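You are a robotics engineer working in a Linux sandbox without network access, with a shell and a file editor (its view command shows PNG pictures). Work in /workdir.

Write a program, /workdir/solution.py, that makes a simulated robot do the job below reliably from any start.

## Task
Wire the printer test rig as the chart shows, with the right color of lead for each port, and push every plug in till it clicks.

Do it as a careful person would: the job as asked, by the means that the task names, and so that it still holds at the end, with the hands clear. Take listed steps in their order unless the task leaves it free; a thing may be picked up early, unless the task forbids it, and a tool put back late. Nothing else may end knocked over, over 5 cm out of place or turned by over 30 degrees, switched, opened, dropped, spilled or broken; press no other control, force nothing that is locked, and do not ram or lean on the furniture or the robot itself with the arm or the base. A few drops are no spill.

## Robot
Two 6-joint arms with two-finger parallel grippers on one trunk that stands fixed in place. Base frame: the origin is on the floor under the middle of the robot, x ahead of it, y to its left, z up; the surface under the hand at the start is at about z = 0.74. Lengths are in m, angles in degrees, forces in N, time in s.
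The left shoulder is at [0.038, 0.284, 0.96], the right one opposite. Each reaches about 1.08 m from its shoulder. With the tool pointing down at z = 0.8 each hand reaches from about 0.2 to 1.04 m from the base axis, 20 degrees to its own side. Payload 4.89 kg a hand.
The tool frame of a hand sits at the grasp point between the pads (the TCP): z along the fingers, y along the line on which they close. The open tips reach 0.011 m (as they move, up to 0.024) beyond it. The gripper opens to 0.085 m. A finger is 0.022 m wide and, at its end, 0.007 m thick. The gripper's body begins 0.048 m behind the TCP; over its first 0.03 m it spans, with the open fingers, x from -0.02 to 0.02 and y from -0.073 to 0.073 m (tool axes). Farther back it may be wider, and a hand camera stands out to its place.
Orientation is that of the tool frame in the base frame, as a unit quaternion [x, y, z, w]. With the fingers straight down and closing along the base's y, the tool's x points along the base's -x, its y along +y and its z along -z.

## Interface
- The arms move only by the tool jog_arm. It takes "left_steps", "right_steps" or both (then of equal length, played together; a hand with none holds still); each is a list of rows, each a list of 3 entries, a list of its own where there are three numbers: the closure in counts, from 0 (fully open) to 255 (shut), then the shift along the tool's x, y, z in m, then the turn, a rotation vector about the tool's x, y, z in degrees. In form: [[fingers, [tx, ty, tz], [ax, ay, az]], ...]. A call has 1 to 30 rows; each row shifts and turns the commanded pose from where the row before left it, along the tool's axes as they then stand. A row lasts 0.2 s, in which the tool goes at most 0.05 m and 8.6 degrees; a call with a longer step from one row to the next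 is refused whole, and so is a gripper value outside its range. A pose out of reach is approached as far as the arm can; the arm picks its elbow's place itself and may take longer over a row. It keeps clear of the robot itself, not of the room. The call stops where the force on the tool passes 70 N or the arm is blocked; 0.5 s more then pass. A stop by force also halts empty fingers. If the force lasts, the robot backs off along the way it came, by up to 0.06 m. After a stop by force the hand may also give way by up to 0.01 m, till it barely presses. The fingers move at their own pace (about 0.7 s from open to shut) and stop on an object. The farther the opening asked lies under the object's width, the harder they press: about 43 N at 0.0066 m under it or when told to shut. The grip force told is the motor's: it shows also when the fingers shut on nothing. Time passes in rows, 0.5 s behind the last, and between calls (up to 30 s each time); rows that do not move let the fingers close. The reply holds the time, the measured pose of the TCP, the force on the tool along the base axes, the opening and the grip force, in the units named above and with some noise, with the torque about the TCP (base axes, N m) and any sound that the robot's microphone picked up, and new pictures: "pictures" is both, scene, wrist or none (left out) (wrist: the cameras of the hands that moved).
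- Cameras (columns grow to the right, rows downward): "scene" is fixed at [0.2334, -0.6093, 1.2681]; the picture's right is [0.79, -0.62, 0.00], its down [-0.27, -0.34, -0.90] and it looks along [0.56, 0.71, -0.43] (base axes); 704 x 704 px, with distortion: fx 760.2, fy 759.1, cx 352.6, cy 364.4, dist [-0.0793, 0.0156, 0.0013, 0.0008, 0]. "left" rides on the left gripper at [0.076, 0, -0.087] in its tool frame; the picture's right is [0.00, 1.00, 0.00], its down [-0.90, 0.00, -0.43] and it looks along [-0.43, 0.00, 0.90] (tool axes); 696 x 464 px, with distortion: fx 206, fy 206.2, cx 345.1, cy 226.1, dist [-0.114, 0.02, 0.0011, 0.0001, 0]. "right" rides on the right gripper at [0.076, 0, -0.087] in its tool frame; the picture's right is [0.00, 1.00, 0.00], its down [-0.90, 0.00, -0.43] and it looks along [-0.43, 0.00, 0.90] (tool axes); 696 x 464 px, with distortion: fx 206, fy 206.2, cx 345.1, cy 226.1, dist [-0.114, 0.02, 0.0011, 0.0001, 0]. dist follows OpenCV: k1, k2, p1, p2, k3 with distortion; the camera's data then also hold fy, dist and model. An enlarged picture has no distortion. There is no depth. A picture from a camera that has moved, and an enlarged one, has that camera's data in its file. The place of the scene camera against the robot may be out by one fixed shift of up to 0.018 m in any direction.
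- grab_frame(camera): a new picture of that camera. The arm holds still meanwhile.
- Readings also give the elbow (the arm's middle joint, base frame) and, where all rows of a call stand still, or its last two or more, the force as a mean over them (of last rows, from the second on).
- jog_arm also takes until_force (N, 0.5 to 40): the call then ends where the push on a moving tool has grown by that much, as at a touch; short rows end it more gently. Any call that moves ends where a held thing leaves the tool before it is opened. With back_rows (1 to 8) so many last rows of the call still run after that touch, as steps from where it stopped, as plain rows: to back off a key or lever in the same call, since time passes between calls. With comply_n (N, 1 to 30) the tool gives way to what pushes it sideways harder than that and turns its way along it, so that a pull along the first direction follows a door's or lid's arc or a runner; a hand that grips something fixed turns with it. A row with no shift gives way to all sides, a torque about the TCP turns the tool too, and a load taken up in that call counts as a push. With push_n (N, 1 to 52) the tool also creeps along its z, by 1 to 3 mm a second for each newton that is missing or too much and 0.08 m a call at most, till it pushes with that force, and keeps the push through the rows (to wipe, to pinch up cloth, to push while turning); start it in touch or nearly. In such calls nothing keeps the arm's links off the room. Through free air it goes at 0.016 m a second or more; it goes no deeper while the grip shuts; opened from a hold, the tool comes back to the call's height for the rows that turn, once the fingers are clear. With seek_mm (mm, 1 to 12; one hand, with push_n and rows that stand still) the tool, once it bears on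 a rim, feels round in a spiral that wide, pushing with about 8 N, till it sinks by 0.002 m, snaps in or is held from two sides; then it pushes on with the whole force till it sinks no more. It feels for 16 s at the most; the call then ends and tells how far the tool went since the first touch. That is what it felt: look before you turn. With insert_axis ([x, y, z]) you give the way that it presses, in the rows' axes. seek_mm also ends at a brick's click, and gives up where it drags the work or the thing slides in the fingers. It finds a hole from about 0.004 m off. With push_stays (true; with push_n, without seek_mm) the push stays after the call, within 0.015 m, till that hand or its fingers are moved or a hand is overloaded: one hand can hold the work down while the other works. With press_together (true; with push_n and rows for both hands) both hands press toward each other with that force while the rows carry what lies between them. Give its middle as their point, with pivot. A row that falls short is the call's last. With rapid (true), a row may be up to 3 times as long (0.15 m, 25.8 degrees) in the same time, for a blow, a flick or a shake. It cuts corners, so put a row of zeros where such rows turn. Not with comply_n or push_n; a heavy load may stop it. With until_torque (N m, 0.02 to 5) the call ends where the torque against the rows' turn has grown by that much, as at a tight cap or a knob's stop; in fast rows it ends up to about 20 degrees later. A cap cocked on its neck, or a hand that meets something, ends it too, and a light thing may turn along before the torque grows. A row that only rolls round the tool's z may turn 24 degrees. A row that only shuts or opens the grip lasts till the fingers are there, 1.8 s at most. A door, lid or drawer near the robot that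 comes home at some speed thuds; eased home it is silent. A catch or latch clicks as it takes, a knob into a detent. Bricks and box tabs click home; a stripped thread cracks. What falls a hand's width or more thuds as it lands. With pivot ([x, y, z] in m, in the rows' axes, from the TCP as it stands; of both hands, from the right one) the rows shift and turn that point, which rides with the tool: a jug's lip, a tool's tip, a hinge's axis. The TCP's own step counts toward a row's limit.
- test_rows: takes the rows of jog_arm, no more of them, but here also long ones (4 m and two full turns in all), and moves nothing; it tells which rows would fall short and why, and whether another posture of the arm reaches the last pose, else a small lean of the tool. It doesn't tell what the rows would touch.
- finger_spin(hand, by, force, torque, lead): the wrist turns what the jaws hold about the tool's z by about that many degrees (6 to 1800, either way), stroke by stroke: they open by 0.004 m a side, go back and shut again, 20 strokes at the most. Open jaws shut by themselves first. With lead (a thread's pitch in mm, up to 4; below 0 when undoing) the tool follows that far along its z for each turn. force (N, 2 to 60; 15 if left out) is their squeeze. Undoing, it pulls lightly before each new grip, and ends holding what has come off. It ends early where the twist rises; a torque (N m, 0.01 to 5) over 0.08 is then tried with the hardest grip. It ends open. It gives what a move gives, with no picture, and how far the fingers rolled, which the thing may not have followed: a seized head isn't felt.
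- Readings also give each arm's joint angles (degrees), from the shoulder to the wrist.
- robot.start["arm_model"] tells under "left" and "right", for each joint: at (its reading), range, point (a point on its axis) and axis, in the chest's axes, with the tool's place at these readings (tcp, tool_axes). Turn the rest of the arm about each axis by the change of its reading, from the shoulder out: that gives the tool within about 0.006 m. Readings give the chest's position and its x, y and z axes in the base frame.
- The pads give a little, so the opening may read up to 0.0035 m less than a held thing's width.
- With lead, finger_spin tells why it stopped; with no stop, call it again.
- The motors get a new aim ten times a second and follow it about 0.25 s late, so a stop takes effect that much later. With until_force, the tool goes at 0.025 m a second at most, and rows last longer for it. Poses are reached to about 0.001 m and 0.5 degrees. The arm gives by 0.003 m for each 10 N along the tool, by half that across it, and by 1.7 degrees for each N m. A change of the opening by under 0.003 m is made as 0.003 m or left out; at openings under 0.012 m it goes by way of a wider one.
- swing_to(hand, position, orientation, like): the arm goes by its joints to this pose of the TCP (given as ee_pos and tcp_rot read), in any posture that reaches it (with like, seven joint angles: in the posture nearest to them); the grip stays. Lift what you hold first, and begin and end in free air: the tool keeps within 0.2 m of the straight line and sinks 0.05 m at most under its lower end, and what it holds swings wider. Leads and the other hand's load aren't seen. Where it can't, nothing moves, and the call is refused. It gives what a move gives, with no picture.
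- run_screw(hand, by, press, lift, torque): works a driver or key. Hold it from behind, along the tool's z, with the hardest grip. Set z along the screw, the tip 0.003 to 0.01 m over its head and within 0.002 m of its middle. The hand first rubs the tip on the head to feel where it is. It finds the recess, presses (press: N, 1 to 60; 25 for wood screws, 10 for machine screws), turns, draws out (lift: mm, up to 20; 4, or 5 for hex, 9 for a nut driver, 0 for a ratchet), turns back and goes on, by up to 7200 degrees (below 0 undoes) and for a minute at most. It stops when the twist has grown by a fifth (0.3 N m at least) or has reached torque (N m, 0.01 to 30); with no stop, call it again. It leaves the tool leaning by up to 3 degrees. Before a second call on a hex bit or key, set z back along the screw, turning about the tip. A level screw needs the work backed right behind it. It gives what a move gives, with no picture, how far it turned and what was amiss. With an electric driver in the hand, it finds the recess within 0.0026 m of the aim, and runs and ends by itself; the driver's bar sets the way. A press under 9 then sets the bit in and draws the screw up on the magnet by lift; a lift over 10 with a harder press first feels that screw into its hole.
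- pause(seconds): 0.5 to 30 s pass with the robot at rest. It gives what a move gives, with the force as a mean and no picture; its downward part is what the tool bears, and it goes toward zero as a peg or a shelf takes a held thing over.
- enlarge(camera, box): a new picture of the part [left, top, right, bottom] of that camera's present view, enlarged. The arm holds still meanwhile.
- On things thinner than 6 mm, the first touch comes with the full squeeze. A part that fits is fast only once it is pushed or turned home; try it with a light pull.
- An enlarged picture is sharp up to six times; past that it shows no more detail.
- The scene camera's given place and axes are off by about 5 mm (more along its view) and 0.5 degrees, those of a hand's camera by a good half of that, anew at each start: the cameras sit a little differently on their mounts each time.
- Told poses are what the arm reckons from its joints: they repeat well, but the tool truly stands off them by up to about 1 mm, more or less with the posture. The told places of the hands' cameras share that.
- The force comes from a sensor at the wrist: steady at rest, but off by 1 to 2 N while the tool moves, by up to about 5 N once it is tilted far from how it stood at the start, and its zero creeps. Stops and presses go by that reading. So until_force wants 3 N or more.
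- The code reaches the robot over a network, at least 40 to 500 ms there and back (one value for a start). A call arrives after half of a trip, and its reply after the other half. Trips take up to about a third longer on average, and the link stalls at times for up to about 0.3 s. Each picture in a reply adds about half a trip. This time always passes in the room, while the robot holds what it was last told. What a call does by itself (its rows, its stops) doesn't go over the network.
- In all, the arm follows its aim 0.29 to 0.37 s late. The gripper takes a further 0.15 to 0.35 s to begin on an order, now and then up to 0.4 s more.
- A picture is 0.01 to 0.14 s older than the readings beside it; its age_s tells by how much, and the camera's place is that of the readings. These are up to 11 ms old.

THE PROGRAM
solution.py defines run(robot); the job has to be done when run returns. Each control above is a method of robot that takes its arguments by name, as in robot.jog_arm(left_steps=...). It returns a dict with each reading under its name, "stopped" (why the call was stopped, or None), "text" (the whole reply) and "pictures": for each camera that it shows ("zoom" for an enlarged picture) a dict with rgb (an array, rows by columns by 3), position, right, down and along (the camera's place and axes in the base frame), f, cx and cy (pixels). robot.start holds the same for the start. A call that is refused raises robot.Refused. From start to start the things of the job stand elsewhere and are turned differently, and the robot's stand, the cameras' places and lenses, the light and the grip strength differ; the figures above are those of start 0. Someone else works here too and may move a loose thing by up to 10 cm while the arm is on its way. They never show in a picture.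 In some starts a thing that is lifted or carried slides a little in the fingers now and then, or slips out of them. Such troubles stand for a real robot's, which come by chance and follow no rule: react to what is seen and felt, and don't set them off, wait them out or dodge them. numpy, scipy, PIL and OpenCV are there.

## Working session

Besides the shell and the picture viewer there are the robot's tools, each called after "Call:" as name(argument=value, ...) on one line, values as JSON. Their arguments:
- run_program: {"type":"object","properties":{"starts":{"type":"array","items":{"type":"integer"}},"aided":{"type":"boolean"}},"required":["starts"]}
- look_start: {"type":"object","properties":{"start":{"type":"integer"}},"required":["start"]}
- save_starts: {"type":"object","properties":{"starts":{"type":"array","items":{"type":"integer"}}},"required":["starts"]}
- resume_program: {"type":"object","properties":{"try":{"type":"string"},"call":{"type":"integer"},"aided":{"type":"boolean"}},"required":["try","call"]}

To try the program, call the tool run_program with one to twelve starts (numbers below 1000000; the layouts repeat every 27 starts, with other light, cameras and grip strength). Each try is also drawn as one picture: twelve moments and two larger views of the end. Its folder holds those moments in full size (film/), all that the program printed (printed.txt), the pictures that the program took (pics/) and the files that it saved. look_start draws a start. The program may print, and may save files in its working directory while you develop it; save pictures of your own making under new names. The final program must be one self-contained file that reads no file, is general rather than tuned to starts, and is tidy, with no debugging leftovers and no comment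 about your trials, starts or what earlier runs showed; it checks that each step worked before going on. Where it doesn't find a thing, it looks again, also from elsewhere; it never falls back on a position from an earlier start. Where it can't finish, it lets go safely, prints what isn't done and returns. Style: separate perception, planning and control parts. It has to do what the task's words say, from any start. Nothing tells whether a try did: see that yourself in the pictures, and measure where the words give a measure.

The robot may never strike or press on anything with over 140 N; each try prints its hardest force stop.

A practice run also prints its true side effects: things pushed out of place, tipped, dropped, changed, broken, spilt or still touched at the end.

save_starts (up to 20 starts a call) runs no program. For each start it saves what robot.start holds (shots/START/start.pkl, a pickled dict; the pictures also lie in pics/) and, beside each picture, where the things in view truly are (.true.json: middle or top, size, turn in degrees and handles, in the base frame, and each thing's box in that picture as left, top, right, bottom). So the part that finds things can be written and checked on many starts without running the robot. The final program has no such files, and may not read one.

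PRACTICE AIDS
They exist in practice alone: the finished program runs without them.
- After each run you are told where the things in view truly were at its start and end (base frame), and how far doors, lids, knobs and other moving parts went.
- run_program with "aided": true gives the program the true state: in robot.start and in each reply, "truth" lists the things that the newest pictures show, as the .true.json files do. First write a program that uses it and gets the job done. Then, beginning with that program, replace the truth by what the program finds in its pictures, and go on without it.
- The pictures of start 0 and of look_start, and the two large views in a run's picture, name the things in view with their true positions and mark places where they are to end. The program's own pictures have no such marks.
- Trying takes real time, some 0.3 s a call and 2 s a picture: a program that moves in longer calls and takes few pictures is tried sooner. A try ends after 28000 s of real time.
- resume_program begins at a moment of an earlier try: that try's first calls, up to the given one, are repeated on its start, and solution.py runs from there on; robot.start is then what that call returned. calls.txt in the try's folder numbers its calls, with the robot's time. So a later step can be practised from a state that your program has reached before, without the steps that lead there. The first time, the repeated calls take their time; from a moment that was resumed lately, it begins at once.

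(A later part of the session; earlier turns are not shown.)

```bash
cd /workdir && cat src/d_chart.py src/e_table.py src/f_hanging.py
```

```text
# ----------------------------------------------------------------------------
# Perception: the chart
# ----------------------------------------------------------------------------

def square_patches(mask, elongation, fullness):
    """The outlines of a mask's four-cornered patches."""
    contours, tree = cv2.findContours(mask.astype(np.uint8), cv2.RETR_CCOMP, cv2.CHAIN_APPROX_NONE)
    patches = []
    for contour, links in zip(contours, tree[0] if contours else []):
        if links[3] < 0 and cv2.contourArea(contour) > 200:
            sides = sorted(cv2.minAreaRect(contour)[1])
            hull = cv2.convexHull(contour)
            if (elongation[0] < sides[1] / sides[0] < elongation[1]
                    and cv2.contourArea(contour) / fullness > cv2.contourArea(hull) > 0.7 * sides[0] * sides[1]):
                patches.append(hull[:, 0].astype(np.float32))
    return patches


def middle_of(outline):
    moments = cv2.moments(outline)
    return np.array([moments["m10"], moments["m01"]]) / moments["m00"]


def column_of(patches, count):
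    """So many patches of like size that follow each other evenly down the picture, or None."""
    if len(patches) < count:
        return None
    middles = np.array([middle_of(patch) for patch in patches])
    areas = np.array([cv2.contourArea(patch) for patch in patches])
    for first, start in enumerate(middles):
        for end in middles:
            step = (end - start) / (count - 1)
            if step[1] > abs(step[0]):
                gaps = np.linalg.norm(start + np.arange(count)[:, None, None] * step - middles, axis=2)
                chosen = gaps.argmin(1)
                if (gaps.min(1).max() < 0.4 * np.linalg.norm(step) and len(set(chosen)) == count
                        and np.abs(np.log(areas[chosen] / areas[first])).max() < 0.8):
                    return [patches[index] for index in chosen]
    return None


def name_boxes(view):
    """The outlines of the chart's device names, row by row, or None."""
    light = cv2.GaussianBlur(grey(view.rgb), (0, 0), 0.7)
    paper = cv2.morphologyEx(light, cv2.MORPH_CLOSE, np.ones((9, 9), np.uint8))
    for faintest in (0.85, 0.91, 0.95):
        boxes = column_of(square_patches(light > faintest * paper, (1.8, 6.0), 0.85), len(PORTS))
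        if boxes is not None:
            return boxes
    return None


def chart_extent(view, boxes):
    """Points that span the chart's table, which runs from the name boxes to the robot's left."""
    pixels = np.concatenate(boxes)
    low, high = pixels.min(0), pixels.max(0)
    width = np.mean([np.ptp(box[:, 0]) for box in boxes])
    spots = corners((low[0] - 0.15 * width, high[0] + 2.3 * width), (low[1] - 0.3 * width, high[1] + 0.3 * width), [0])
    return view.pose[:3, 3] + view.rays(spots[:, :2])


def number_tiles(view, boxes):
    """The outlines of the chart's dark number tiles, row by row, or None."""
    light = cv2.GaussianBlur(view.rgb.max(2).astype(np.float32), (0, 0), 0.6)
    left, top, width, height = cv2.boundingRect(boxes[len(boxes) // 2])
    white = np.percentile(light[top:top + height, left:left + width], 75)
    for darkest in (0.42, 0.33, 0.5):
        dark = cv2.morphologyEx((light < darkest * white).astype(np.uint8), cv2.MORPH_OPEN, np.ones((2, 2), np.uint8))
        tiles = column_of([tile for tile in square_patches(dark, (1.0, 2.6), 0.6)
                           if 0.08 < cv2.contourArea(tile) / (width * height) < 0.9], len(PORTS))
        if tiles is not None:
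            return tiles
    return None


def chart_plane(view, tiles, boxes):
    """The chart's plane at an assumed size, x up the sheet and y to its left."""
    rays = view.rays([middle_of(patch) for patch in (tiles[0], boxes[0], boxes[-1], tiles[-1])])
    depths = np.abs(np.linalg.svd((rays * [[1], [-1], [1], [-1]]).T)[2][-1])
    a, b, c, d = view.pose[:3, 3] + rays * (0.3 * depths / depths.mean())[:, None]
    left, up = a - b, d - a
    left *= np.sign(left[1]) / np.linalg.norm(left)
    up -= left * (up @ left)
    up *= np.sign(up[2]) / np.linalg.norm(up)
    return frame(np.stack([up, left, np.cross(up, left)], 1), (a + b + c + d) / 4)


def on_plane(view, plane, pixels):
    rays, eye = view.rays(pixels), view.pose[:3, 3]
    return eye + rays * ((plane[:3, 3] - eye) @ plane[:3, 2] / (rays @ plane[:3, 2]))[..., None]


def lettering(view, plane, outline, sign):
    """What is written inside an outline, cut out as bright ink; sign is -1 for dark print."""
    spots = place(inverse(plane), on_plane(view, plane, outline))
    low, high = spots.min(0), spots.max(0)
    rim = 0.09 * (high[0] - low[0])
    grid = Grid(plane, (low[0] + rim, high[0] - rim), (low[1] + rim, high[1] - rim), rim / 6)
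    ink = sign * grey(view.rectify(grid)[0])
    ink = ramp(ink, np.percentile(ink, 30), np.percentile(ink, 99)).astype(np.float32)
    rows, columns = np.nonzero(ink[3:-3, 3:-3] > 0.6)
    return ink[rows.min():rows.max() + 7, columns.min():columns.max() + 7]


def likeness(word, print_):
    """How well a cut-out word matches some part of a piece of print, at any size."""
    largest = min(np.array(print_.shape) / word.shape) * 0.98
    best = (-1.0, None, None)
    for scale in largest * 0.96 ** np.arange(24):
        pattern = cv2.resize(word, None, fx=scale, fy=scale, interpolation=cv2.INTER_AREA)
        score, cell = peak(cv2.matchTemplate(print_, pattern, cv2.TM_CCOEFF_NORMED))
        if score > best[0]:
            best = (score, pattern, np.float32([[1, 0, cell[1]], [0, 1, cell[0]]]))
    try:
        return cv2.findTransformECC(best[1], print_, best[2], cv2.MOTION_AFFINE,
                                    (cv2.TERM_CRITERIA_COUNT | cv2.TERM_CRITERIA_EPS, 25, 1e-4), None, 3)[0]
    except cv2.error:
        return best[0]


def pair_off(scores):
    """The column for each row, or None unless this pairing clearly beats every exchange."""
    columns = linear_sum_assignment(-scores)[1]
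    paired = scores[:, columns]
    own = np.diag(paired)
    lead = own[:, None] + own - paired - paired.T + np.eye(len(own))
    return columns if own.min() > 0.6 and lead.min() > 0.02 else None


def label_grid(rig, socket):
    """Where a socket's number or name is printed on the rig."""
    y = SOCKETS[socket, 1]
    if socket in PORTS:
        return Grid(rig @ frame(origin=(-0.025, y, 0.036)), (-0.010, 0.010), (-0.012, 0.012), 0.0004)
    return Grid(rig @ frame(origin=(-0.046, y, 0.012)), (-0.009, 0.009), (-0.031, 0.031), 0.00025)


def read_label(view, rig, socket):
    return grey(view.rectify(label_grid(rig, socket))[0]) * (1 if socket in PORTS else -1)


def bar_colours(view, tile, box):
    """How well the bar between a number tile and its name box fits each colour."""
    start, end = middle_of(tile), middle_of(box)
    across = np.array([0, np.ptp(tile[:, 1])]) * np.linspace(-0.4, 0.4, 25)[:, None, None]
    spots = (start + np.linspace(0.2, 0.6, 30)[:, None] * (end - start) + across).astype(np.float32)
    strip = cv2.remap(view.rgb, spots[..., 0], spots[..., 1], cv2.INTER_LINEAR).astype(np.float32)
    paper = np.median(strip.reshape(-1, 3), 0)
    scores = [float(np.median(tint.max(0))) for tint in tints(strip / paper).values()]
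    return scores + [1 - max(scores)]


def read_chart(view, labels):
    """{colour: (port, device socket)}, by matching the chart's print to the rig's labels; or None."""
    boxes = name_boxes(view)
    tiles = boxes and number_tiles(view, boxes)
    if not tiles:
        return None
    plane = chart_plane(view, tiles, boxes)
    pairings = [pair_off(np.array([bar_colours(view, *row) for row in zip(tiles, boxes)]))]
    for outlines, sockets, sign in ((tiles, PORTS, 1), (boxes, DEVICES, -1)):
        words = [lettering(view, plane, outline, sign) for outline in outlines]
        pairings.append(pair_off(np.array([[likeness(word, labels[s]) for s in sockets] for word in words])))
    if any(pairing is None for pairing in pairings):
        return None
    return {COLOURS[colour]: (PORTS[port], DEVICES[device]) for colour, port, device in zip(*pairings)}


# ----------------------------------------------------------------------------
# Perception: the leads on the table
# ----------------------------------------------------------------------------

def colour_maps(image, table, step):
    """For each colour, how well each cell fits it; table marks cells that are mostly bare table."""
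    image = cv2.GaussianBlur(image.astype(np.float32), (0, 0), 0.0005 / step)
    level = np.median(image[table], 0)
    balanced = image / level
    maps = tints(balanced)
    maps["dark"] = ramp(balanced.max(2), 0.45, 0.3)
    light = balanced.min(2)
    covered = cv2.dilate((sum(maps.values()) > 0.3).astype(np.uint8), disc(0.012 / step)) > 0
    coarse = cv2.resize(np.where(covered | ~table, 1, light), None, fx=step / 0.003, fy=step / 0.003,
                        interpolation=cv2.INTER_AREA)
    ground = cv2.medianBlur(np.clip(coarse * 128, 64, 255).astype(np.uint8), 25).astype(np.float32) / 128
    ground = cv2.resize(cv2.GaussianBlur(ground, (0, 0), 3), light.shape[::-1])
    headroom = np.clip(250 / level.max() / ground - 1, 0.15, 0.36)
    maps["white"] = ramp((light / ground - 1) / headroom, 0.35, 0.7)
    return maps


class PlugPattern:
    """Weights that tell a plug lying on the table from whatever else has its colour."""

    def __init__(self, step):
        self.xs, self.ys = (-0.046, 0.018), (-0.014, 0.014)
        grid = Grid(np.eye(4), self.xs, self.ys, step)
        x, y, _ = np.moveaxis(grid.points(np.moveaxis(np.indices(grid.shape), 0, -1)), -1, 0)

        def patch(back, front, inner, outer):
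            weights = (ramp(x, back - step, back + step) * ramp(x, front + step, front - step)
                       * ramp(abs(y), inner - step, inner + step) * ramp(abs(y), outer + step, outer - step))
            return (weights / weights.sum()).astype(np.float32)

        half = PLUG_WIDTH / 2
        self.body = patch(-PLUG_LENGTH, 0, -1, half)
        self.around = (2 * patch(-PLUG_LENGTH, 0.008, half + 0.001, half + 0.005)
                       + patch(-PLUG_LENGTH - 0.012, -PLUG_LENGTH - 0.001, 0.0045, 0.011)
                       + patch(TONGUE_LENGTH + 0.002, 0.017, -1, half)) / 4
        self.cord = patch(-0.044, -PLUG_LENGTH - 0.002, -1, 0.0015)
        self.tongue = patch(0.001, TONGUE_LENGTH, -1, TONGUE_WIDTH / 2)

    def weights(self, colour):
        """The weights for the colour's own map and for the white one."""
        own = 0.6 * self.body - 0.7 * self.around + 0.2 * self.cord
        return own if colour == "white" else own - 0.15 * self.tongue, 0.2 * self.tongue


class TableMap:
    """The table from above as colour maps, each cell taken from the nearest view."""

    def __init__(self, views, grid, rig):
        self.grid, self.rig, self.pattern = grid, rig, PlugPattern(grid.step)
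        points = grid.points(np.moveaxis(np.indices(grid.shape), 0, -1))
        self.board = np.zeros(grid.shape, np.uint8)
        grid.fill(self.board, place(rig, corners(RIG_BLOCKS[0][:2], RIG_BLOCKS[0][2:4], [0])), 1)
        self.maps = {name: np.zeros(grid.shape, np.float32) for name in (*COLOURS, "dark")}
        nearest = np.full(grid.shape, np.inf)
        for view in views:
            image, seen = view.rectify(grid)
            table = seen & (self.board == 0)
            if np.count_nonzero(table) > 1000:
                away = np.linalg.norm(points - view.pose[:3, 3], axis=2)
                chosen = seen & (away < nearest)
                nearest[chosen] = away[chosen]
                for name, values in colour_maps(image, table, grid.step).items():
                    self.maps[name][chosen] = values[chosen]
        self.seen = np.isfinite(nearest)
        self.plugs = {colour: self.find_plugs(colour) for colour in COLOURS}

    def sample(self, image, points):
        cells = self.grid.cells(points).astype(np.float32)
        return cv2.remap(image, cells[..., 1], cells[..., 0], cv2.INTER_LINEAR)

    def match(self, colour, middle, yaw, reach):
        """The best score and pose of a plug that points at this yaw, its middle near a point."""
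        axes, pattern = turn(Z, yaw), self.pattern
        pose = frame(axes, middle + axes[:, 0] * PLUG_LENGTH / 2)
        patch = Grid(pose, *(np.add(span, (-reach, reach)) for span in (pattern.xs, pattern.ys)), self.grid.step)
        origin, row, column = self.grid.cells(patch.points([[0, 0], [1, 0], [0, 1]]))[:, ::-1]
        warp = np.stack([column - origin, row - origin, origin], 1)
        scores = sum(cv2.matchTemplate(cv2.warpAffine(self.maps[name], warp, patch.shape[::-1],
                                                      flags=cv2.INTER_LINEAR | cv2.WARP_INVERSE_MAP),
                                       weights, cv2.TM_CCORR)
                     for name, weights in zip((colour, "white"), pattern.weights(colour)))
        score, cell = peak(scores)
        return score, frame(axes, place(pose, [*(cell * patch.step - reach), 0]))

    def find_plugs(self, colour):
        """The poses of up to two plugs of a colour that lie on the table, the clearer one first."""
        step, found = self.grid.step, []
        solid = cv2.blur(self.maps[colour] * (self.board == 0), (int(0.011 / step),) * 2) > 0.75
        count, _, stats, middles = cv2.connectedComponentsWithStats(solid.astype(np.uint8))
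        for index in range(1, count):
            if 1e-5 < stats[index, cv2.CC_STAT_AREA] * step ** 2 < 8e-4:
                middle = self.grid.points(middles[index, ::-1])
                _, pose = max((self.match(colour, middle, yaw, 0.008) for yaw in range(0, 360, 15)),
                              key=lambda fit: fit[0])
                middle = place(pose, -X * PLUG_LENGTH / 2)
                found.append(max((self.match(colour, middle, heading(pose) + yaw, 0.003)
                                  for yaw in np.arange(-12, 12.1, 1.5)), key=lambda fit: fit[0]))
        poses = [pose for score, pose in sorted(found, key=lambda fit: -fit[0]) if score > 0.6]
        return [frame(pose[:3, :3], [*pose[:2, 3], self.rig[2, 3] + PLUG_THICKNESS / 2])
                for pose in poses if distance(pose, poses[0]) < CORD_LENGTH + 3 * PLUG_LENGTH + 0.02][:2]

    def uncovered(self, colour):
        """True if the lead shows unbroken from plug to plug, so that no other lies across it."""
        parts = cv2.connectedComponents(cv2.dilate((self.maps[colour] > 0.5).astype(np.uint8),
                                                   np.ones((2, 2), np.uint8)))[1]
        cells = [self.grid.cells(place(plug, -X * PLUG_LENGTH / 2)).astype(int) for plug in self.plugs[colour]]
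        return len(cells) == 2 and parts[tuple(cells[0])] == parts[tuple(cells[1])]

    def cord_from(self, colour, plug, length):
        """Poses along the cord behind a plug, 5 mm apart, x pointing back towards the plug."""
        at, poses = shifted(plug, -plug[:3, 0] * PLUG_LENGTH), []
        bends = [frame(turn(Z, bend)) for bend in sorted(range(-30, 31, 3), key=abs)]
        ahead = corners(np.linspace(-0.012, -0.004, 5), (-0.0015, 0, 0.0015), [0])
        while len(poses) * 0.005 < length:
            fits = self.sample(self.maps[colour], np.array([place(at @ bend, ahead) for bend in bends])).mean(1)
            if fits.max() < 0.4:
                break
            at = at @ bends[int(fits.argmax())] @ frame(origin=-0.005 * X)
            poses.append(at)
        return poses

    def heights(self, colour, spared):
        """How high things stand over the table, leaving out one cord and some of its plugs."""
        grid, step = self.grid, self.grid.step
        body = corners((-PLUG_LENGTH, TONGUE_LENGTH), (-PLUG_WIDTH / 2, PLUG_WIDTH / 2), [0])
        bodies, own = np.zeros((2, *grid.shape), np.uint8)
        for other in (other for plugs in self.plugs.values() for other in plugs):
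            grid.fill(own if any(other is plug for plug in spared) else bodies, place(other, body), 1)
        near_plugs = cv2.dilate(bodies | own, disc(0.012 / step)) > 0
        free = cv2.dilate(self.board, disc(0.008 / step)) == 0
        heights = np.zeros(grid.shape, np.float32)
        for name, values in self.maps.items():
            mask = (values > 0.6) & free
            bulky = cv2.morphologyEx((mask & ~near_plugs).astype(np.uint8), cv2.MORPH_OPEN, disc(0.009 / step))
            heights = np.maximum(heights, 0.025 * bulky)
            if name in COLOURS and name != colour:
                thin = cv2.morphologyEx((mask & (own == 0)).astype(np.uint8), cv2.MORPH_OPEN, disc(0.002 / step))
                heights = np.maximum(heights, CORD_WIDTH * thin)
        heights = np.maximum(heights, PLUG_THICKNESS * bodies).astype(np.float32)
        return cv2.dilate(heights, disc(0.003 / step))


# ----------------------------------------------------------------------------
# Perception: a plug that hangs in the air
# ----------------------------------------------------------------------------

PLUG_SOLIDS = (corners((-0.0223, 0.0004), (-0.008, 0.008), (-0.0061, 0.0061)),
               corners((0, 0.0087), (-0.0064, 0.0064), (-0.0032, 0.0032)),
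               np.array([turn(X, angle) @ (x, radius, 0) for angle in range(0, 360, 45)
                         for x, radius in ((-0.0223, 0.004), (-0.031, 0.003))]))


def changes(view, earlier):
    """How surely each pixel of a view differs from an earlier one taken at the same place, from 0 to 1."""
    now, then = (cv2.GaussianBlur(each.rgb.astype(np.float32), (0, 0), 1.2) for each in (view, earlier))
    warp = (earlier.lens @ earlier.pose[:3, :3].T @ view.pose[:3, :3] @ inverse(view.lens)).astype(np.float32)
    try:
        warp = cv2.findTransformECC(grey(now), grey(then), warp / warp[2, 2], cv2.MOTION_HOMOGRAPHY,
                                    (cv2.TERM_CRITERIA_COUNT | cv2.TERM_CRITERIA_EPS, 20, 1e-5))[1]
    except cv2.error:
        pass
    then = cv2.warpPerspective(then, warp, now.shape[1::-1], flags=cv2.INTER_LINEAR | cv2.WARP_INVERSE_MAP)
    covered = cv2.erode(np.uint8(then.min(2) > 0), disc(7)) > 0
    then *= np.median(now[covered] / then[covered], 0)
    edges = cv2.morphologyEx(then, cv2.MORPH_GRADIENT, disc(3))
    return covered * ramp((np.abs(now - then) - 0.4 * edges).max(2), 3, 9).astype(np.float32)


class HangingPlug:
    """Finds a plug by its outlines; each view is set against one that was taken without the plug."""

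    def __init__(self, views, bare_views):
        self.views, self.outlines = views, [changes(*pair) for pair in zip(views, bare_views)]

    def thickest_spot(self, expected):
        """The point near an expected one at which all views show something as thick as a plug."""
        steps = np.arange(-0.07, 0.0701, 0.002)
        points = expected + np.moveaxis(np.array(np.meshgrid(steps, steps, steps)), 0, -1).reshape(len(steps), -1, 3)
        votes = 0
        for view, outline in zip(self.views, self.outlines):
            size = int(0.013 * view.lens[0, 0] / np.linalg.norm(expected - view.pose[:3, 3]))
            pixels = view.project(points).astype(np.float32)
            votes = votes + cv2.remap(cv2.blur(outline, (size, size)), pixels, None, cv2.INTER_LINEAR)
        return points.reshape(-1, 3)[np.argmax(votes)]

    def cover(self, plug):
        """For each view, how much of the plug's shape at this pose is within the outline, and the shape's size."""
        sums = []
        for view, outline in zip(self.views, self.outlines):
            solids = [view.project(place(plug, solid)) for solid in PLUG_SOLIDS]
            low, high = (np.clip(limit(np.concatenate(solids), 0) + margin, 0, outline.shape[::-1]).astype(int)
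                         for limit, margin in ((np.min, -1), (np.max, 2)))
            part = outline[low[1]:high[1], low[0]:high[0]]
            shape = np.zeros(np.maximum(part.shape, 1), np.uint8)
            for solid in solids:
                cv2.fillConvexPoly(shape, cv2.convexHull(np.int32((solid - low) * 16)), 1, shift=4)
            sums.append(((part * shape).sum(), shape.sum() + 1))
        return np.array(sums).T

    def locate(self, expected):
        """The plug's pose, or None if the views do not agree on one."""
        middle = frame(POINTING_DOWN, self.thickest_spot(expected))

        def pose(values):
            return middle @ nudge(values * ([0.01] * 3 + [1] * 3)) @ frame(origin=0.01 * X)

        def misfit(values):
            inside, size = self.cover(pose(values))
            return np.sum(0.4 * size - inside)

        def refine(values, step):
            simplex = np.vstack([values, values + step * np.eye(6)]) - step / 6
            return minimize(misfit, values, method="Nelder-Mead",
                            options={"initial_simplex": simplex, "xatol": step / 40, "fatol": 2, "maxfev": 250})

        guesses = [np.array([0, 0, 0, *Rotation.from_euler("xyz", angles, degrees=True).as_rotvec()])
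                   for angles in corners(range(-90, 90, 30), range(-50, 51, 25), range(-50, 51, 25))]
        best = min((refine(guess, 0.3) for guess in sorted(guesses, key=misfit)[:6]), key=lambda fit: fit.fun)
        plug = pose(refine(best.x, 0.15).x)
        inside, size = self.cover(plug)
        return plug if np.mean(inside / size) > 0.7 else None
```

```bash
cd /workdir && cat src/h_plan.py src/m_arms.py src/n_scout.py
```

```text
# ----------------------------------------------------------------------------
# Planning
# ----------------------------------------------------------------------------

FINGER_REACH, PAD_WIDTH, PAD_THICKNESS = 0.024, 0.022, 0.0075
AJAR_OPENING = 0.023
SEARCH_STEPS = (0, 0.002, -0.002, 0.0035, -0.0035)


def slanted_grasp():
    """The tool in the plug's frame: leaning 45 degrees back over the cord, the tongue left free."""
    axes = turn(Z, 180) @ tool_axes(tilt=-45)
    lowest_corner = np.array([-PLUG_LENGTH / 2 - 0.0035, 0, 0.001 - PLUG_THICKNESS / 2])
    return frame(axes, lowest_corner - axes @ [-PAD_WIDTH / 2, 0, FINGER_REACH])


GRASP = slanted_grasp()


def seat_of(rig, socket):
    """The pose of a plug that is home in a socket."""
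    return rig @ frame(POINTING_DOWN, SOCKETS[socket])


def tool_yaw(tool):
    return float(np.degrees(np.arctan2(-tool[0, 1], tool[1, 1])))


def yaw_over(plug):
    """The yaw of a tool that closes across a plug, within the wrist's comfortable range."""
    yaw = wrapped(heading(plug) - 180)
    return yaw if abs(yaw) < 125 else wrapped(yaw - 180)


def lifted(plug, tool):
    """The upright tool pose that holds a plug over where it was grasped, with some slack in its cord."""
    return frame(tool_axes(tool_yaw(tool)), tool[:3, 3] + 0.08 * Z - 0.04 * plug[:3, 0])


def halfway(start, goal):
    """The tool pose between two others by which the wrist does not wind the wrong way round."""
    return frame(turn(Z, (tool_yaw(goal) - tool_yaw(start)) / 2) @ start[:3, :3], (start[:3, 3] + goal[:3, 3]) / 2)


def carrying_pose(rig, hand, middle):
    """A tool pose between table and rig, for a lead that is carried with its middle at this y."""
    return rig @ frame(tool_axes(-45 * SIDE[hand]), (-0.175, middle + 0.15 * SIDE[hand], 0.22))


def waiting_pose(rig, y, back=0.12, height=0.18):
    """A tool pose in front of the rig in which a held plug points down."""
    return rig @ frame(tool_axes(0, 45), (-back, y, height))


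def ready_poses(rig, y, hand="left"):
    """One hand in front of a socket at this y, the other beside it within the cord's length."""
    return {hand: waiting_pose(rig, y), OTHER[hand]: waiting_pose(rig, y - 0.25 * SIDE[hand])}


def gripper_points(inner, opening):
    """Points on the gripper as its fingers close from an opening to an inner width."""
    pad = opening / 2 + PAD_THICKNESS
    half = [corners(np.linspace(-1, 1, 9) * PAD_WIDTH / 2, np.linspace(inner / 2, pad, 5), FINGER_REACH - np.arange(4) * 0.004),
            corners(np.linspace(-0.009, 0.009, 4), (pad, pad + 0.0045, pad + 0.009), (0.012, 0.004, -0.013)),
            corners((-0.04, 0.04, 0.095), (0.0, 0.04), (-0.08, -0.12))]
    half += [corners((-0.016, 0, 0.016), [y], [z])
             for y, z in ((0.045, -0.027), (0.052, -0.035), (0.06, -0.046), (0.07, -0.058), (0.07, -0.08))]
    half = np.concatenate(half)
    return np.concatenate([half, half * [1, -1, 1]])


class Reach:
    """Tells from the arm's model whether a pose leaves the elbow well bent."""

    def __init__(self, start, hand):
        model = start["arm_model"][hand]
        points, axes = np.array(model["point"]), np.array(model["axis"])
        across = axes[1] * np.sign(axes[1, 1])
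        self.shoulder = np.array(start["chest position"]) + points[0]
        self.offset = (points[6] - points[0]) @ across
        self.upper, self.fore = (np.linalg.norm(np.cross(points[a] - points[b], across)) for a, b in ((3, 1), (4, 3)))
        self.knuckle = abs((points[6] - points[5]) @ axes[5])
        self.hand = abs((model["tcp"] - points[5]) @ axes[6])

    def allows(self, tool):
        wrist = tool[:3, 3] - self.hand * tool[:3, 2] - self.shoulder
        out = np.hypot(*wrist[:2])
        if out < 0.3 or abs(tool_yaw(tool)) > 135:
            return False
        across = turn(Z, np.degrees(np.arctan2(wrist[1], wrist[0]) - np.arcsin(self.offset / out))) @ Y
        forward = np.cross(tool[:3, 2], across)
        span = np.linalg.norm(wrist - self.offset * across - self.knuckle * forward / np.linalg.norm(forward))
        return span ** 2 < self.upper ** 2 + self.fore ** 2 + 2 * self.upper * self.fore * np.cos(np.radians(28))


class PickPlanner:
    """Decides whether there is room to grasp a plug where it lies, or at least to pinch it."""

    def __init__(self, table, colour, plug, reach):
        self.table, self.colour, self.plug, self.reach = table, colour, plug, reach
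        self.level = table.rig[2, 3]
        self.heights = table.heights(colour, [plug])

    def clear(self, points, margin):
        """True if none of these points meets a thing on the table or comes within a margin of the rig."""
        under = self.table.sample(self.heights, points[None])[0]
        if np.any((under > 0) & (points[:, 2] - self.level < under + 0.0005)):
            return False
        x, y, z = place(inverse(self.table.rig), points).T
        plugged = [(sx - 0.006, sx + 0.006, sy - 0.008, sy + 0.008, sz + 0.04) for sx, sy, sz in SOCKETS]
        return not any(np.any((x > x0 - margin) & (x < x1 + margin) & (y > y0 - margin) & (y < y1 + margin)
                              & (z < top + 0.001)) for x0, x1, y0, y1, top in RIG_BLOCKS + plugged)

    def can_grasp(self):
        tool = self.plug @ GRASP
        return (self.reach.allows(tool) and self.reach.allows(shifted(tool, 0.04 * Z))
                and self.clear(place(tool, gripper_points(PLUG_WIDTH + 0.004, AJAR_OPENING)), 0.003))

    def pinch(self):
        """A free grip from above on the plug or else on its cord: (tool pose, width held), or None."""
        options = [(self.plug @ frame(origin=X * (slide - PLUG_LENGTH / 2)), lean, tip_height, PLUG_WIDTH)
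                   for lean, tip_height in ((0, 0.002), (0, 0.0058), (13, 0.001), (-13, 0.001))
                   for slide in (0, -0.006, 0.006, -0.012, 0.012)]
        options += [(spot, 0, 0.0008, CORD_WIDTH) for spot in self.table.cord_from(self.colour, self.plug, 0.07)[3:]]
        for spot, lean, tip_height, width in options:
            points = gripper_points(width + 0.004, width + AJAR_OPENING - PLUG_WIDTH)
            tool = frame(turn(spot[:3, 0], lean) @ tool_axes(yaw_over(spot)), spot[:3, 3])
            tool = tool @ frame(origin=-Z * (FINGER_REACH - PLUG_THICKNESS / 2))
            tool = shifted(tool, Z * (self.level + tip_height - place(tool, points)[:, 2].min()))
            if self.reach.allows(tool) and self.clear(place(tool, points), 0.001):
                return tool, width
        return None


def by_hand(plugs):
    """The left plug of a lead for the left hand, the right one for the right."""
    return dict(zip(HANDS, sorted(plugs, key=lambda plug: -plug[1, 3])))


def laid_out(plugs):
    """True if a lead shows both plugs, well apart and not curled back on itself."""
    return (len(plugs) == 2 and abs(plugs[0][1, 3] - plugs[1][1, 3]) > 0.25
            and all(SIDE[hand] * plug[1, 0] > -0.3 for hand, plug in by_hand(plugs).items()))


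def next_lead(table, colours, reach, setbacks):
    """The lead to take now: one that was just dropped, else one that lies on top, free and near the robot."""
    def effort(colour):
        plugs = by_hand(table.plugs[colour])
        blocked = sum(not PickPlanner(table, colour, plug, reach[hand]).can_grasp() for hand, plug in plugs.items())
        return (3 * (not table.uncovered(colour)) + blocked + np.mean([plug[0, 3] for plug in plugs.values()])
                + (setbacks[colour] if setbacks[colour] > 3 else -6 * (setbacks[colour] > 0)))

    return min(colours, key=effort)


def ways_to_begin(table, colour, reach):
    """Pairs of a hand and a plug by which to take up a lead, the best first."""
    def effort(way):
        hand, plug = way
        return ((not PickPlanner(table, colour, plug, reach[hand]).can_grasp())
                - 4 * SIDE[hand] * (plug[1, 3] - table.rig[1, 3] + 0.1 * plug[1, 0]))

    if laid_out(table.plugs[colour]):
        return list(by_hand(table.plugs[colour]).items())
    return sorted(((hand, plug) for hand in HANDS for plug in table.plugs[colour]), key=effort)


def hoist_pose(rig, hand, grasp):
    """The tool pose that lets a lead hang free in front of the rig; the held plug points up, to spare the cord."""
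    side = SIDE[hand]
    tool = frame(tool_axes(-155 * side, -65), (rig[0, 3] - 0.118, 0.06 * side, rig[2, 3] + 0.58))
    return max(tool, tool @ frame(turn(Z, 180)), key=lambda tool: (tool @ inverse(grasp))[2, 0])


def hanging_point(tool, grasp):
    """Where the loose plug should hang under a hoisting hand."""
    bend = grasp[0, 3] - 0.045
    return place(tool @ inverse(grasp), bend * X) - (CORD_LENGTH + 0.065 + bend) * Z


def catch_pose(hand, plug):
    """Of the two grasps on a hanging plug, the one that comes more from the hand's own side."""
    comfortable = tool_axes(-30 * SIDE[hand], 45)
    return min(plug @ GRASP, plug @ frame(turn(X, 180)) @ GRASP,
               key=lambda tool: np.linalg.norm(turn_vector(comfortable.T @ tool[:3, :3])))


def way_round(start, goal):
    """Tool poses that lead round a hanging cord from a pose to one that is backed off from a grasp."""
    yaws = np.linspace(tool_yaw(start), tool_yaw(goal), 2 + int(abs(tool_yaw(goal) - tool_yaw(start)) / 30))
    return ([frame(tool_axes(yaw, 50), goal[:3, 3]) @ frame(origin=-0.11 * Z) for yaw in yaws]
            + [goal @ frame(origin=-0.06 * Z)])

# ----------------------------------------------------------------------------
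# Control: arms and cameras
# ----------------------------------------------------------------------------

ROW_TIME, MOST_ROWS = 0.2, 30
ARM_STIFFNESS, SCATTER = 1900, 0.0004
OPEN, WIDE, AJAR, NARROW, SHUT = 0, 140, 185, 219, 255
CLICKS = ("snap", "click")
MOST_SETBACKS = 12


class Trouble(Exception):
    """A step did not work out as planned."""


class Arms:
    """Moves the hands through poses; aim is where each hand is taken to be commanded."""

    def __init__(self, robot):
        self.robot, self.reading = robot, robot.start
        self.aim = {hand: self.pose(hand) for hand in HANDS}
        self.closure = dict.fromkeys(HANDS, OPEN)
        self.sounds = ""

    def pose(self, hand):
        return frame(Rotation.from_quat(self.reading[hand + "_tcp_rot"]).as_matrix(), self.reading[hand + "_ee_pos"])

    def height(self, hand):
        return self.reading[hand + "_ee_pos"][2]

    def upthrust(self, hand):
        return self.reading[hand + "_wrist_force"][2]

    def opening(self, hand):
        return self.reading[hand + "_opening"]

    def heard(self, *words):
        """True if one of these sounds has come since this was last asked."""
        found = any(word in self.sounds for word in words)
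        for word in words:
            self.sounds = self.sounds.replace(word, "")
        return found

    def call(self, control, **arguments):
        try:
            reply = getattr(self.robot, control)(**arguments)
        except self.robot.Refused as refusal:
            raise Trouble(f"the robot refused a call ({refusal})") from refusal
        self.sounds += f" {reply.get('heard') or ''}"
        return reply

    def rest(self, seconds=0.5):
        self.reading = self.call("pause", seconds=seconds)

    def rows(self, legs, speed):
        """Rows that take the hands through legs, each a {hand: pose}, and the poses they end in."""
        at = {hand: self.aim[hand] for leg in legs for hand in leg}
        rows = {hand: [] for hand in at}
        for leg in legs:
            ways = {hand: inverse(at[hand]) @ leg.get(hand, at[hand]) for hand in at}
            count = max(max(np.linalg.norm(way[:3, 3]) / (speed * ROW_TIME),
                            np.linalg.norm(turn_vector(way[:3, :3])) / np.clip(60 * speed, 2, 8), 1)
                        for way in ways.values())
            count = int(np.ceil(count))
            for hand, way in ways.items():
                spin = turn_vector(way[:3, :3]) / count
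                rows[hand] += [[self.closure[hand], (turn(spin, -done) @ way[:3, 3] / count).tolist(), spin.tolist()]
                               for done in range(count)]
            at.update(leg)
        return rows, at

    def play(self, legs, speed, **options):
        """Plays the legs; False if the robot stopped on the way."""
        rows, ends = self.rows(legs, speed)
        for first in range(0, len(next(iter(rows.values()))), MOST_ROWS):
            steps = {hand + "_steps": some[first:first + MOST_ROWS] for hand, some in rows.items()}
            self.reading = self.call("jog_arm", **steps, **options)
            if self.reading["stopped"]:
                self.aim = {hand: self.pose(hand) for hand in HANDS}
                return False
        self.aim.update(ends)
        return True

    def move(self, *legs, speed=0.2):
        """A move through free air, which has to arrive; the aims are then corrected by the readings."""
        goals = {hand: pose for leg in legs for hand, pose in leg.items()}
        for way in (legs, [goals]):
            if not self.play(way, speed):
                raise Trouble(f"a move was cut short ({self.reading['stopped']})")
            misses = {hand: (goal - self.pose(hand))[:3, 3] for hand, goal in goals.items()}
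            for hand, miss in misses.items():
                self.aim[hand] = shifted(self.pose(hand), np.clip(miss / 2, -SCATTER, SCATTER))
            if max(map(np.linalg.norm, misses.values())) < 0.012:
                return
        raise Trouble("a hand did not get where it was sent")

    def travel(self, hand, goal, speed=0.2):
        """Moves a hand to a pose without winding its wrist the wrong way round."""
        start, legs = self.aim[hand], [{hand: goal}]
        if abs(tool_yaw(goal) - tool_yaw(start)) > 150:
            legs.insert(0, {hand: halfway(start, goal)})
        self.move(*legs, speed=speed)

    def feel(self, hand, *poses, force=5, speed=0.025):
        """Moves through poses until the push has grown by a force; True if it has."""
        return not self.play([{hand: pose} for pose in poses], speed, until_force=force)

    def grip(self, hand, closure):
        self.closure[hand] = closure
        self.play([{hand: self.aim[hand]}], 0.1)


class Eyes:
    """Takes enlarged pictures with the hand cameras."""

    def __init__(self, arms):
        self.arms = arms
        self.whole = {hand: arms.robot.start["pictures"][hand] for hand in HANDS}
        self.seat = {hand: inverse(arms.pose(hand)) @ camera_pose(self.whole[hand]) for hand in HANDS}
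        self.mount = {hand: np.eye(4) for hand in HANDS}

    def pose_to_see(self, hand, point, axes, away):
        """The tool pose from which the camera sees a point well clear of the fingers."""
        seat = self.seat[hand]
        sight = seat[:3, :3] @ turn(X, 15) @ Z
        return frame(axes, point - axes @ (seat[:3, 3] + away * sight))

    def look(self, hand, points):
        """A view that takes in these points as far as the camera covers them."""
        whole = self.whole[hand]
        local = place(inverse(self.arms.pose(hand) @ self.seat[hand]), points)
        local[:, 2] = np.maximum(local[:, 2], 0.45 * np.linalg.norm(local, axis=1))
        lens = np.array([[whole["f"], 0, whole["cx"]], [0, whole["f"], whole["cy"]], [0, 0, 1.0]])
        pixels = cv2.projectPoints(local, np.zeros(3), np.zeros(3), lens, np.array(whole.get("dist", [0.0] * 5)))[0]
        size = np.array(whole["rgb"].shape[1::-1])
        half = np.clip(np.ptp(pixels[:, 0], axis=0) / 2, size / 12, (size - 1) / 2)
        middle = np.clip((pixels[:, 0].min(0) + pixels[:, 0].max(0)) / 2, half, size - 1 - half)
        box = [int(value) for value in (*(middle - half), *(middle + half))]
        return View(self.arms.call("enlarge", camera=hand, box=box)["pictures"]["zoom"], self.mount[hand])


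# ----------------------------------------------------------------------------
# Control: looking round
# ----------------------------------------------------------------------------

class Scout:
    """Carries the cameras to where they see the rig, the chart and the leads."""

    def __init__(self, arms):
        self.arms, self.eyes = arms, Eyes(arms)
        self.rig, self.rig_by_hand = None, {}

    def go_and_rest(self, goals):
        self.arms.move(goals)
        self.arms.rest()

    def locate_rig(self):
        for x, y in ((0.76, 0.2), (0.66, 0.3), (0.84, 0.15)):
            self.go_and_rest({hand: frame(tool_axes(), (x, y * SIDE[hand], 1.02)) for hand in HANDS})
            views = {hand: self.eyes.look(hand, corners((x - 0.14, x + 0.22), y * SIDE[hand] + np.array([-0.25, 0.25]),
                                                        [TABLE_HEIGHT])) for hand in HANDS}
            rig = find_rig(views.values())
            if rig is not None:
                return rig, views
        raise Trouble("the rig was not found")

    def view_sockets(self, rig, yaw, tilt):
        """A view by each hand of its half of the rig."""
        middle = {"left": 0.115, "right": -0.165}
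        self.go_and_rest({hand: self.eyes.pose_to_see(hand, place(rig, (-0.01, y, 0.055)),
                                                      rig[:3, :3] @ tool_axes(yaw, tilt), 0.21)
                          for hand, y in middle.items()})
        return {hand: self.eyes.look(hand, place(rig, corners((-0.06, 0.015), (y - 0.135, y + 0.135), (0.012, 0.066))))
                for hand, y in middle.items()}

    def measure_rig(self):
        """Measures rig and camera mounts from several sides, and returns the rig's printed labels."""
        rig, first = self.locate_rig()
        views = [first]
        for stances in (((35, 15), (0, 35), (-35, 15), (0, 10)), ((20, 25), (-20, 25), (0, 15))):
            views += [self.view_sockets(rig, yaw, tilt) for yaw, tilt in stances]
            fits = {hand: calibrate([pair[hand] for pair in views], rig) for hand in HANDS}
            if all(fits.values()):
                break
        else:
            raise Trouble("the sockets could not be measured")
        for hand, (mount, pose) in fits.items():
            self.eyes.mount[hand], self.rig_by_hand[hand] = mount, pose
        self.rig = frame(fits["left"][1][:3, :3], np.mean([pose[:3, 3] for _, pose in fits.values()], 0))
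        hands = ["left" if y >= 0 else "right" for y in SOCKETS[:, 1]]
        return [read_label(views[-1][hand], self.rig_by_hand[hand], socket) for socket, hand in enumerate(hands)]

    def look_up_chart(self, labels):
        for back, aside in ((0.1, 0.0), (0.1, 0.12), (0.1, -0.12), (0.2, 0.0)):
            self.go_and_rest({hand: self.rig @ frame(tool_axes(0, 60), (-back, aside + 0.14 * SIDE[hand], 0.30))
                              for hand in HANDS})
            span = [[x, aside + y, z] for x, z in ((0.05, 0.0), (0.2, 0.27)) for y in (-0.3, 0.3)]
            for hand in HANDS:
                wide = self.eyes.look(hand, place(self.rig, span))
                boxes = name_boxes(wide)
                chart = boxes and (read_chart(self.eyes.look(hand, chart_extent(wide, boxes)), labels)
                                   or read_chart(wide, labels))
                if chart:
                    return chart
        raise Trouble("the chart could not be read")

    def survey(self, back=0.11, aside=0.0):
        """A map of the table in front of the rig."""
        middle = aside - 0.02
        self.go_and_rest({hand: self.rig @ frame(tool_axes(), (-back, middle + 0.2 * SIDE[hand], 0.28))
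                          for hand in HANDS})
        xs = (-back - 0.2, -back + 0.08)
        views = [self.eyes.look(hand, place(self.rig, corners(xs, middle + SIDE[hand] * np.array(ys), [0])))
                 for hand in HANDS for ys in ((-0.03, 0.27), (0.24, 0.52))]
        return TableMap(views, Grid(shifted(self.rig, 0.006 * Z), xs, (middle - 0.52, middle + 0.52), 0.001), self.rig)

    def look_down(self, hand, spot):
        """A map of the surroundings of a plug's pose, from straight above."""
        yaw = yaw_over(spot)
        camera = np.array([*place(spot, -X * 0.015)[:2], self.rig[2, 3] + 0.228])
        camera[0] = min(camera[0], self.rig[0, 3] - 0.12)
        self.arms.closure[hand] = AJAR
        self.arms.travel(hand, frame(tool_axes(yaw), camera - tool_axes(yaw) @ self.eyes.seat[hand][:3, 3]))
        self.arms.rest()
        grid = Grid(frame(turn(Z, yaw), camera - 0.22 * Z), (-0.1, 0.11), (-0.13, 0.13), 0.0006)
        return TableMap([self.eyes.look(hand, grid.outline())], grid, self.rig)

    def look_closely(self, hand, colour, expected):
        """Finds a plug at or near where it is expected: a map of its surroundings, and its pose."""
        spots = [expected @ frame(origin=X * ahead) for ahead in (0, -0.1, 0.09)]
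        for _ in range(4):
            spot = spots.pop(0)
            table = self.look_down(hand, spot)
            plug = min(table.plugs[colour], key=lambda plug: distance(plug, spot), default=None)
            if plug is not None and distance(plug, spot) < 0.045:
                return table, plug
            spots = spots if plug is None else [plug, *spots]
            if not spots:
                break
        raise Trouble(f"the {colour} plug is not where it was")

    def look_round_point(self, hand, point, yaws):
        """Views of a point in the air from several sides."""
        views = []
        for yaw in yaws:
            self.go_and_rest({hand: self.eyes.pose_to_see(hand, point, tool_axes(-yaw * SIDE[hand], 50), 0.23)})
            self.arms.rest()
            views.append(self.eyes.look(hand, point + corners(*[(-0.055, 0.055)] * 3)))
        return views

    def empty_sockets(self):
        """The sockets that are seen to be empty, from above and clear of the cords."""
        empty = set()
        for aside in (0.04, -0.04):
            middle = {hand: 0.15 * SIDE[hand] - 0.03 + aside for hand in HANDS}
            self.go_and_rest({hand: self.rig @ frame(tool_axes(), (-0.06, y, 0.28)) for hand, y in middle.items()})
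            for hand, y in middle.items():
                rig = self.rig_by_hand[hand]
                view = self.eyes.look(hand, place(rig, corners((-0.04, 0.02), (y - 0.15, y + 0.15), (0.04, 0.07))))
                empty |= {socket for _, socket, _ in sight_sockets(view, rig, 0.003)}
        return empty
```

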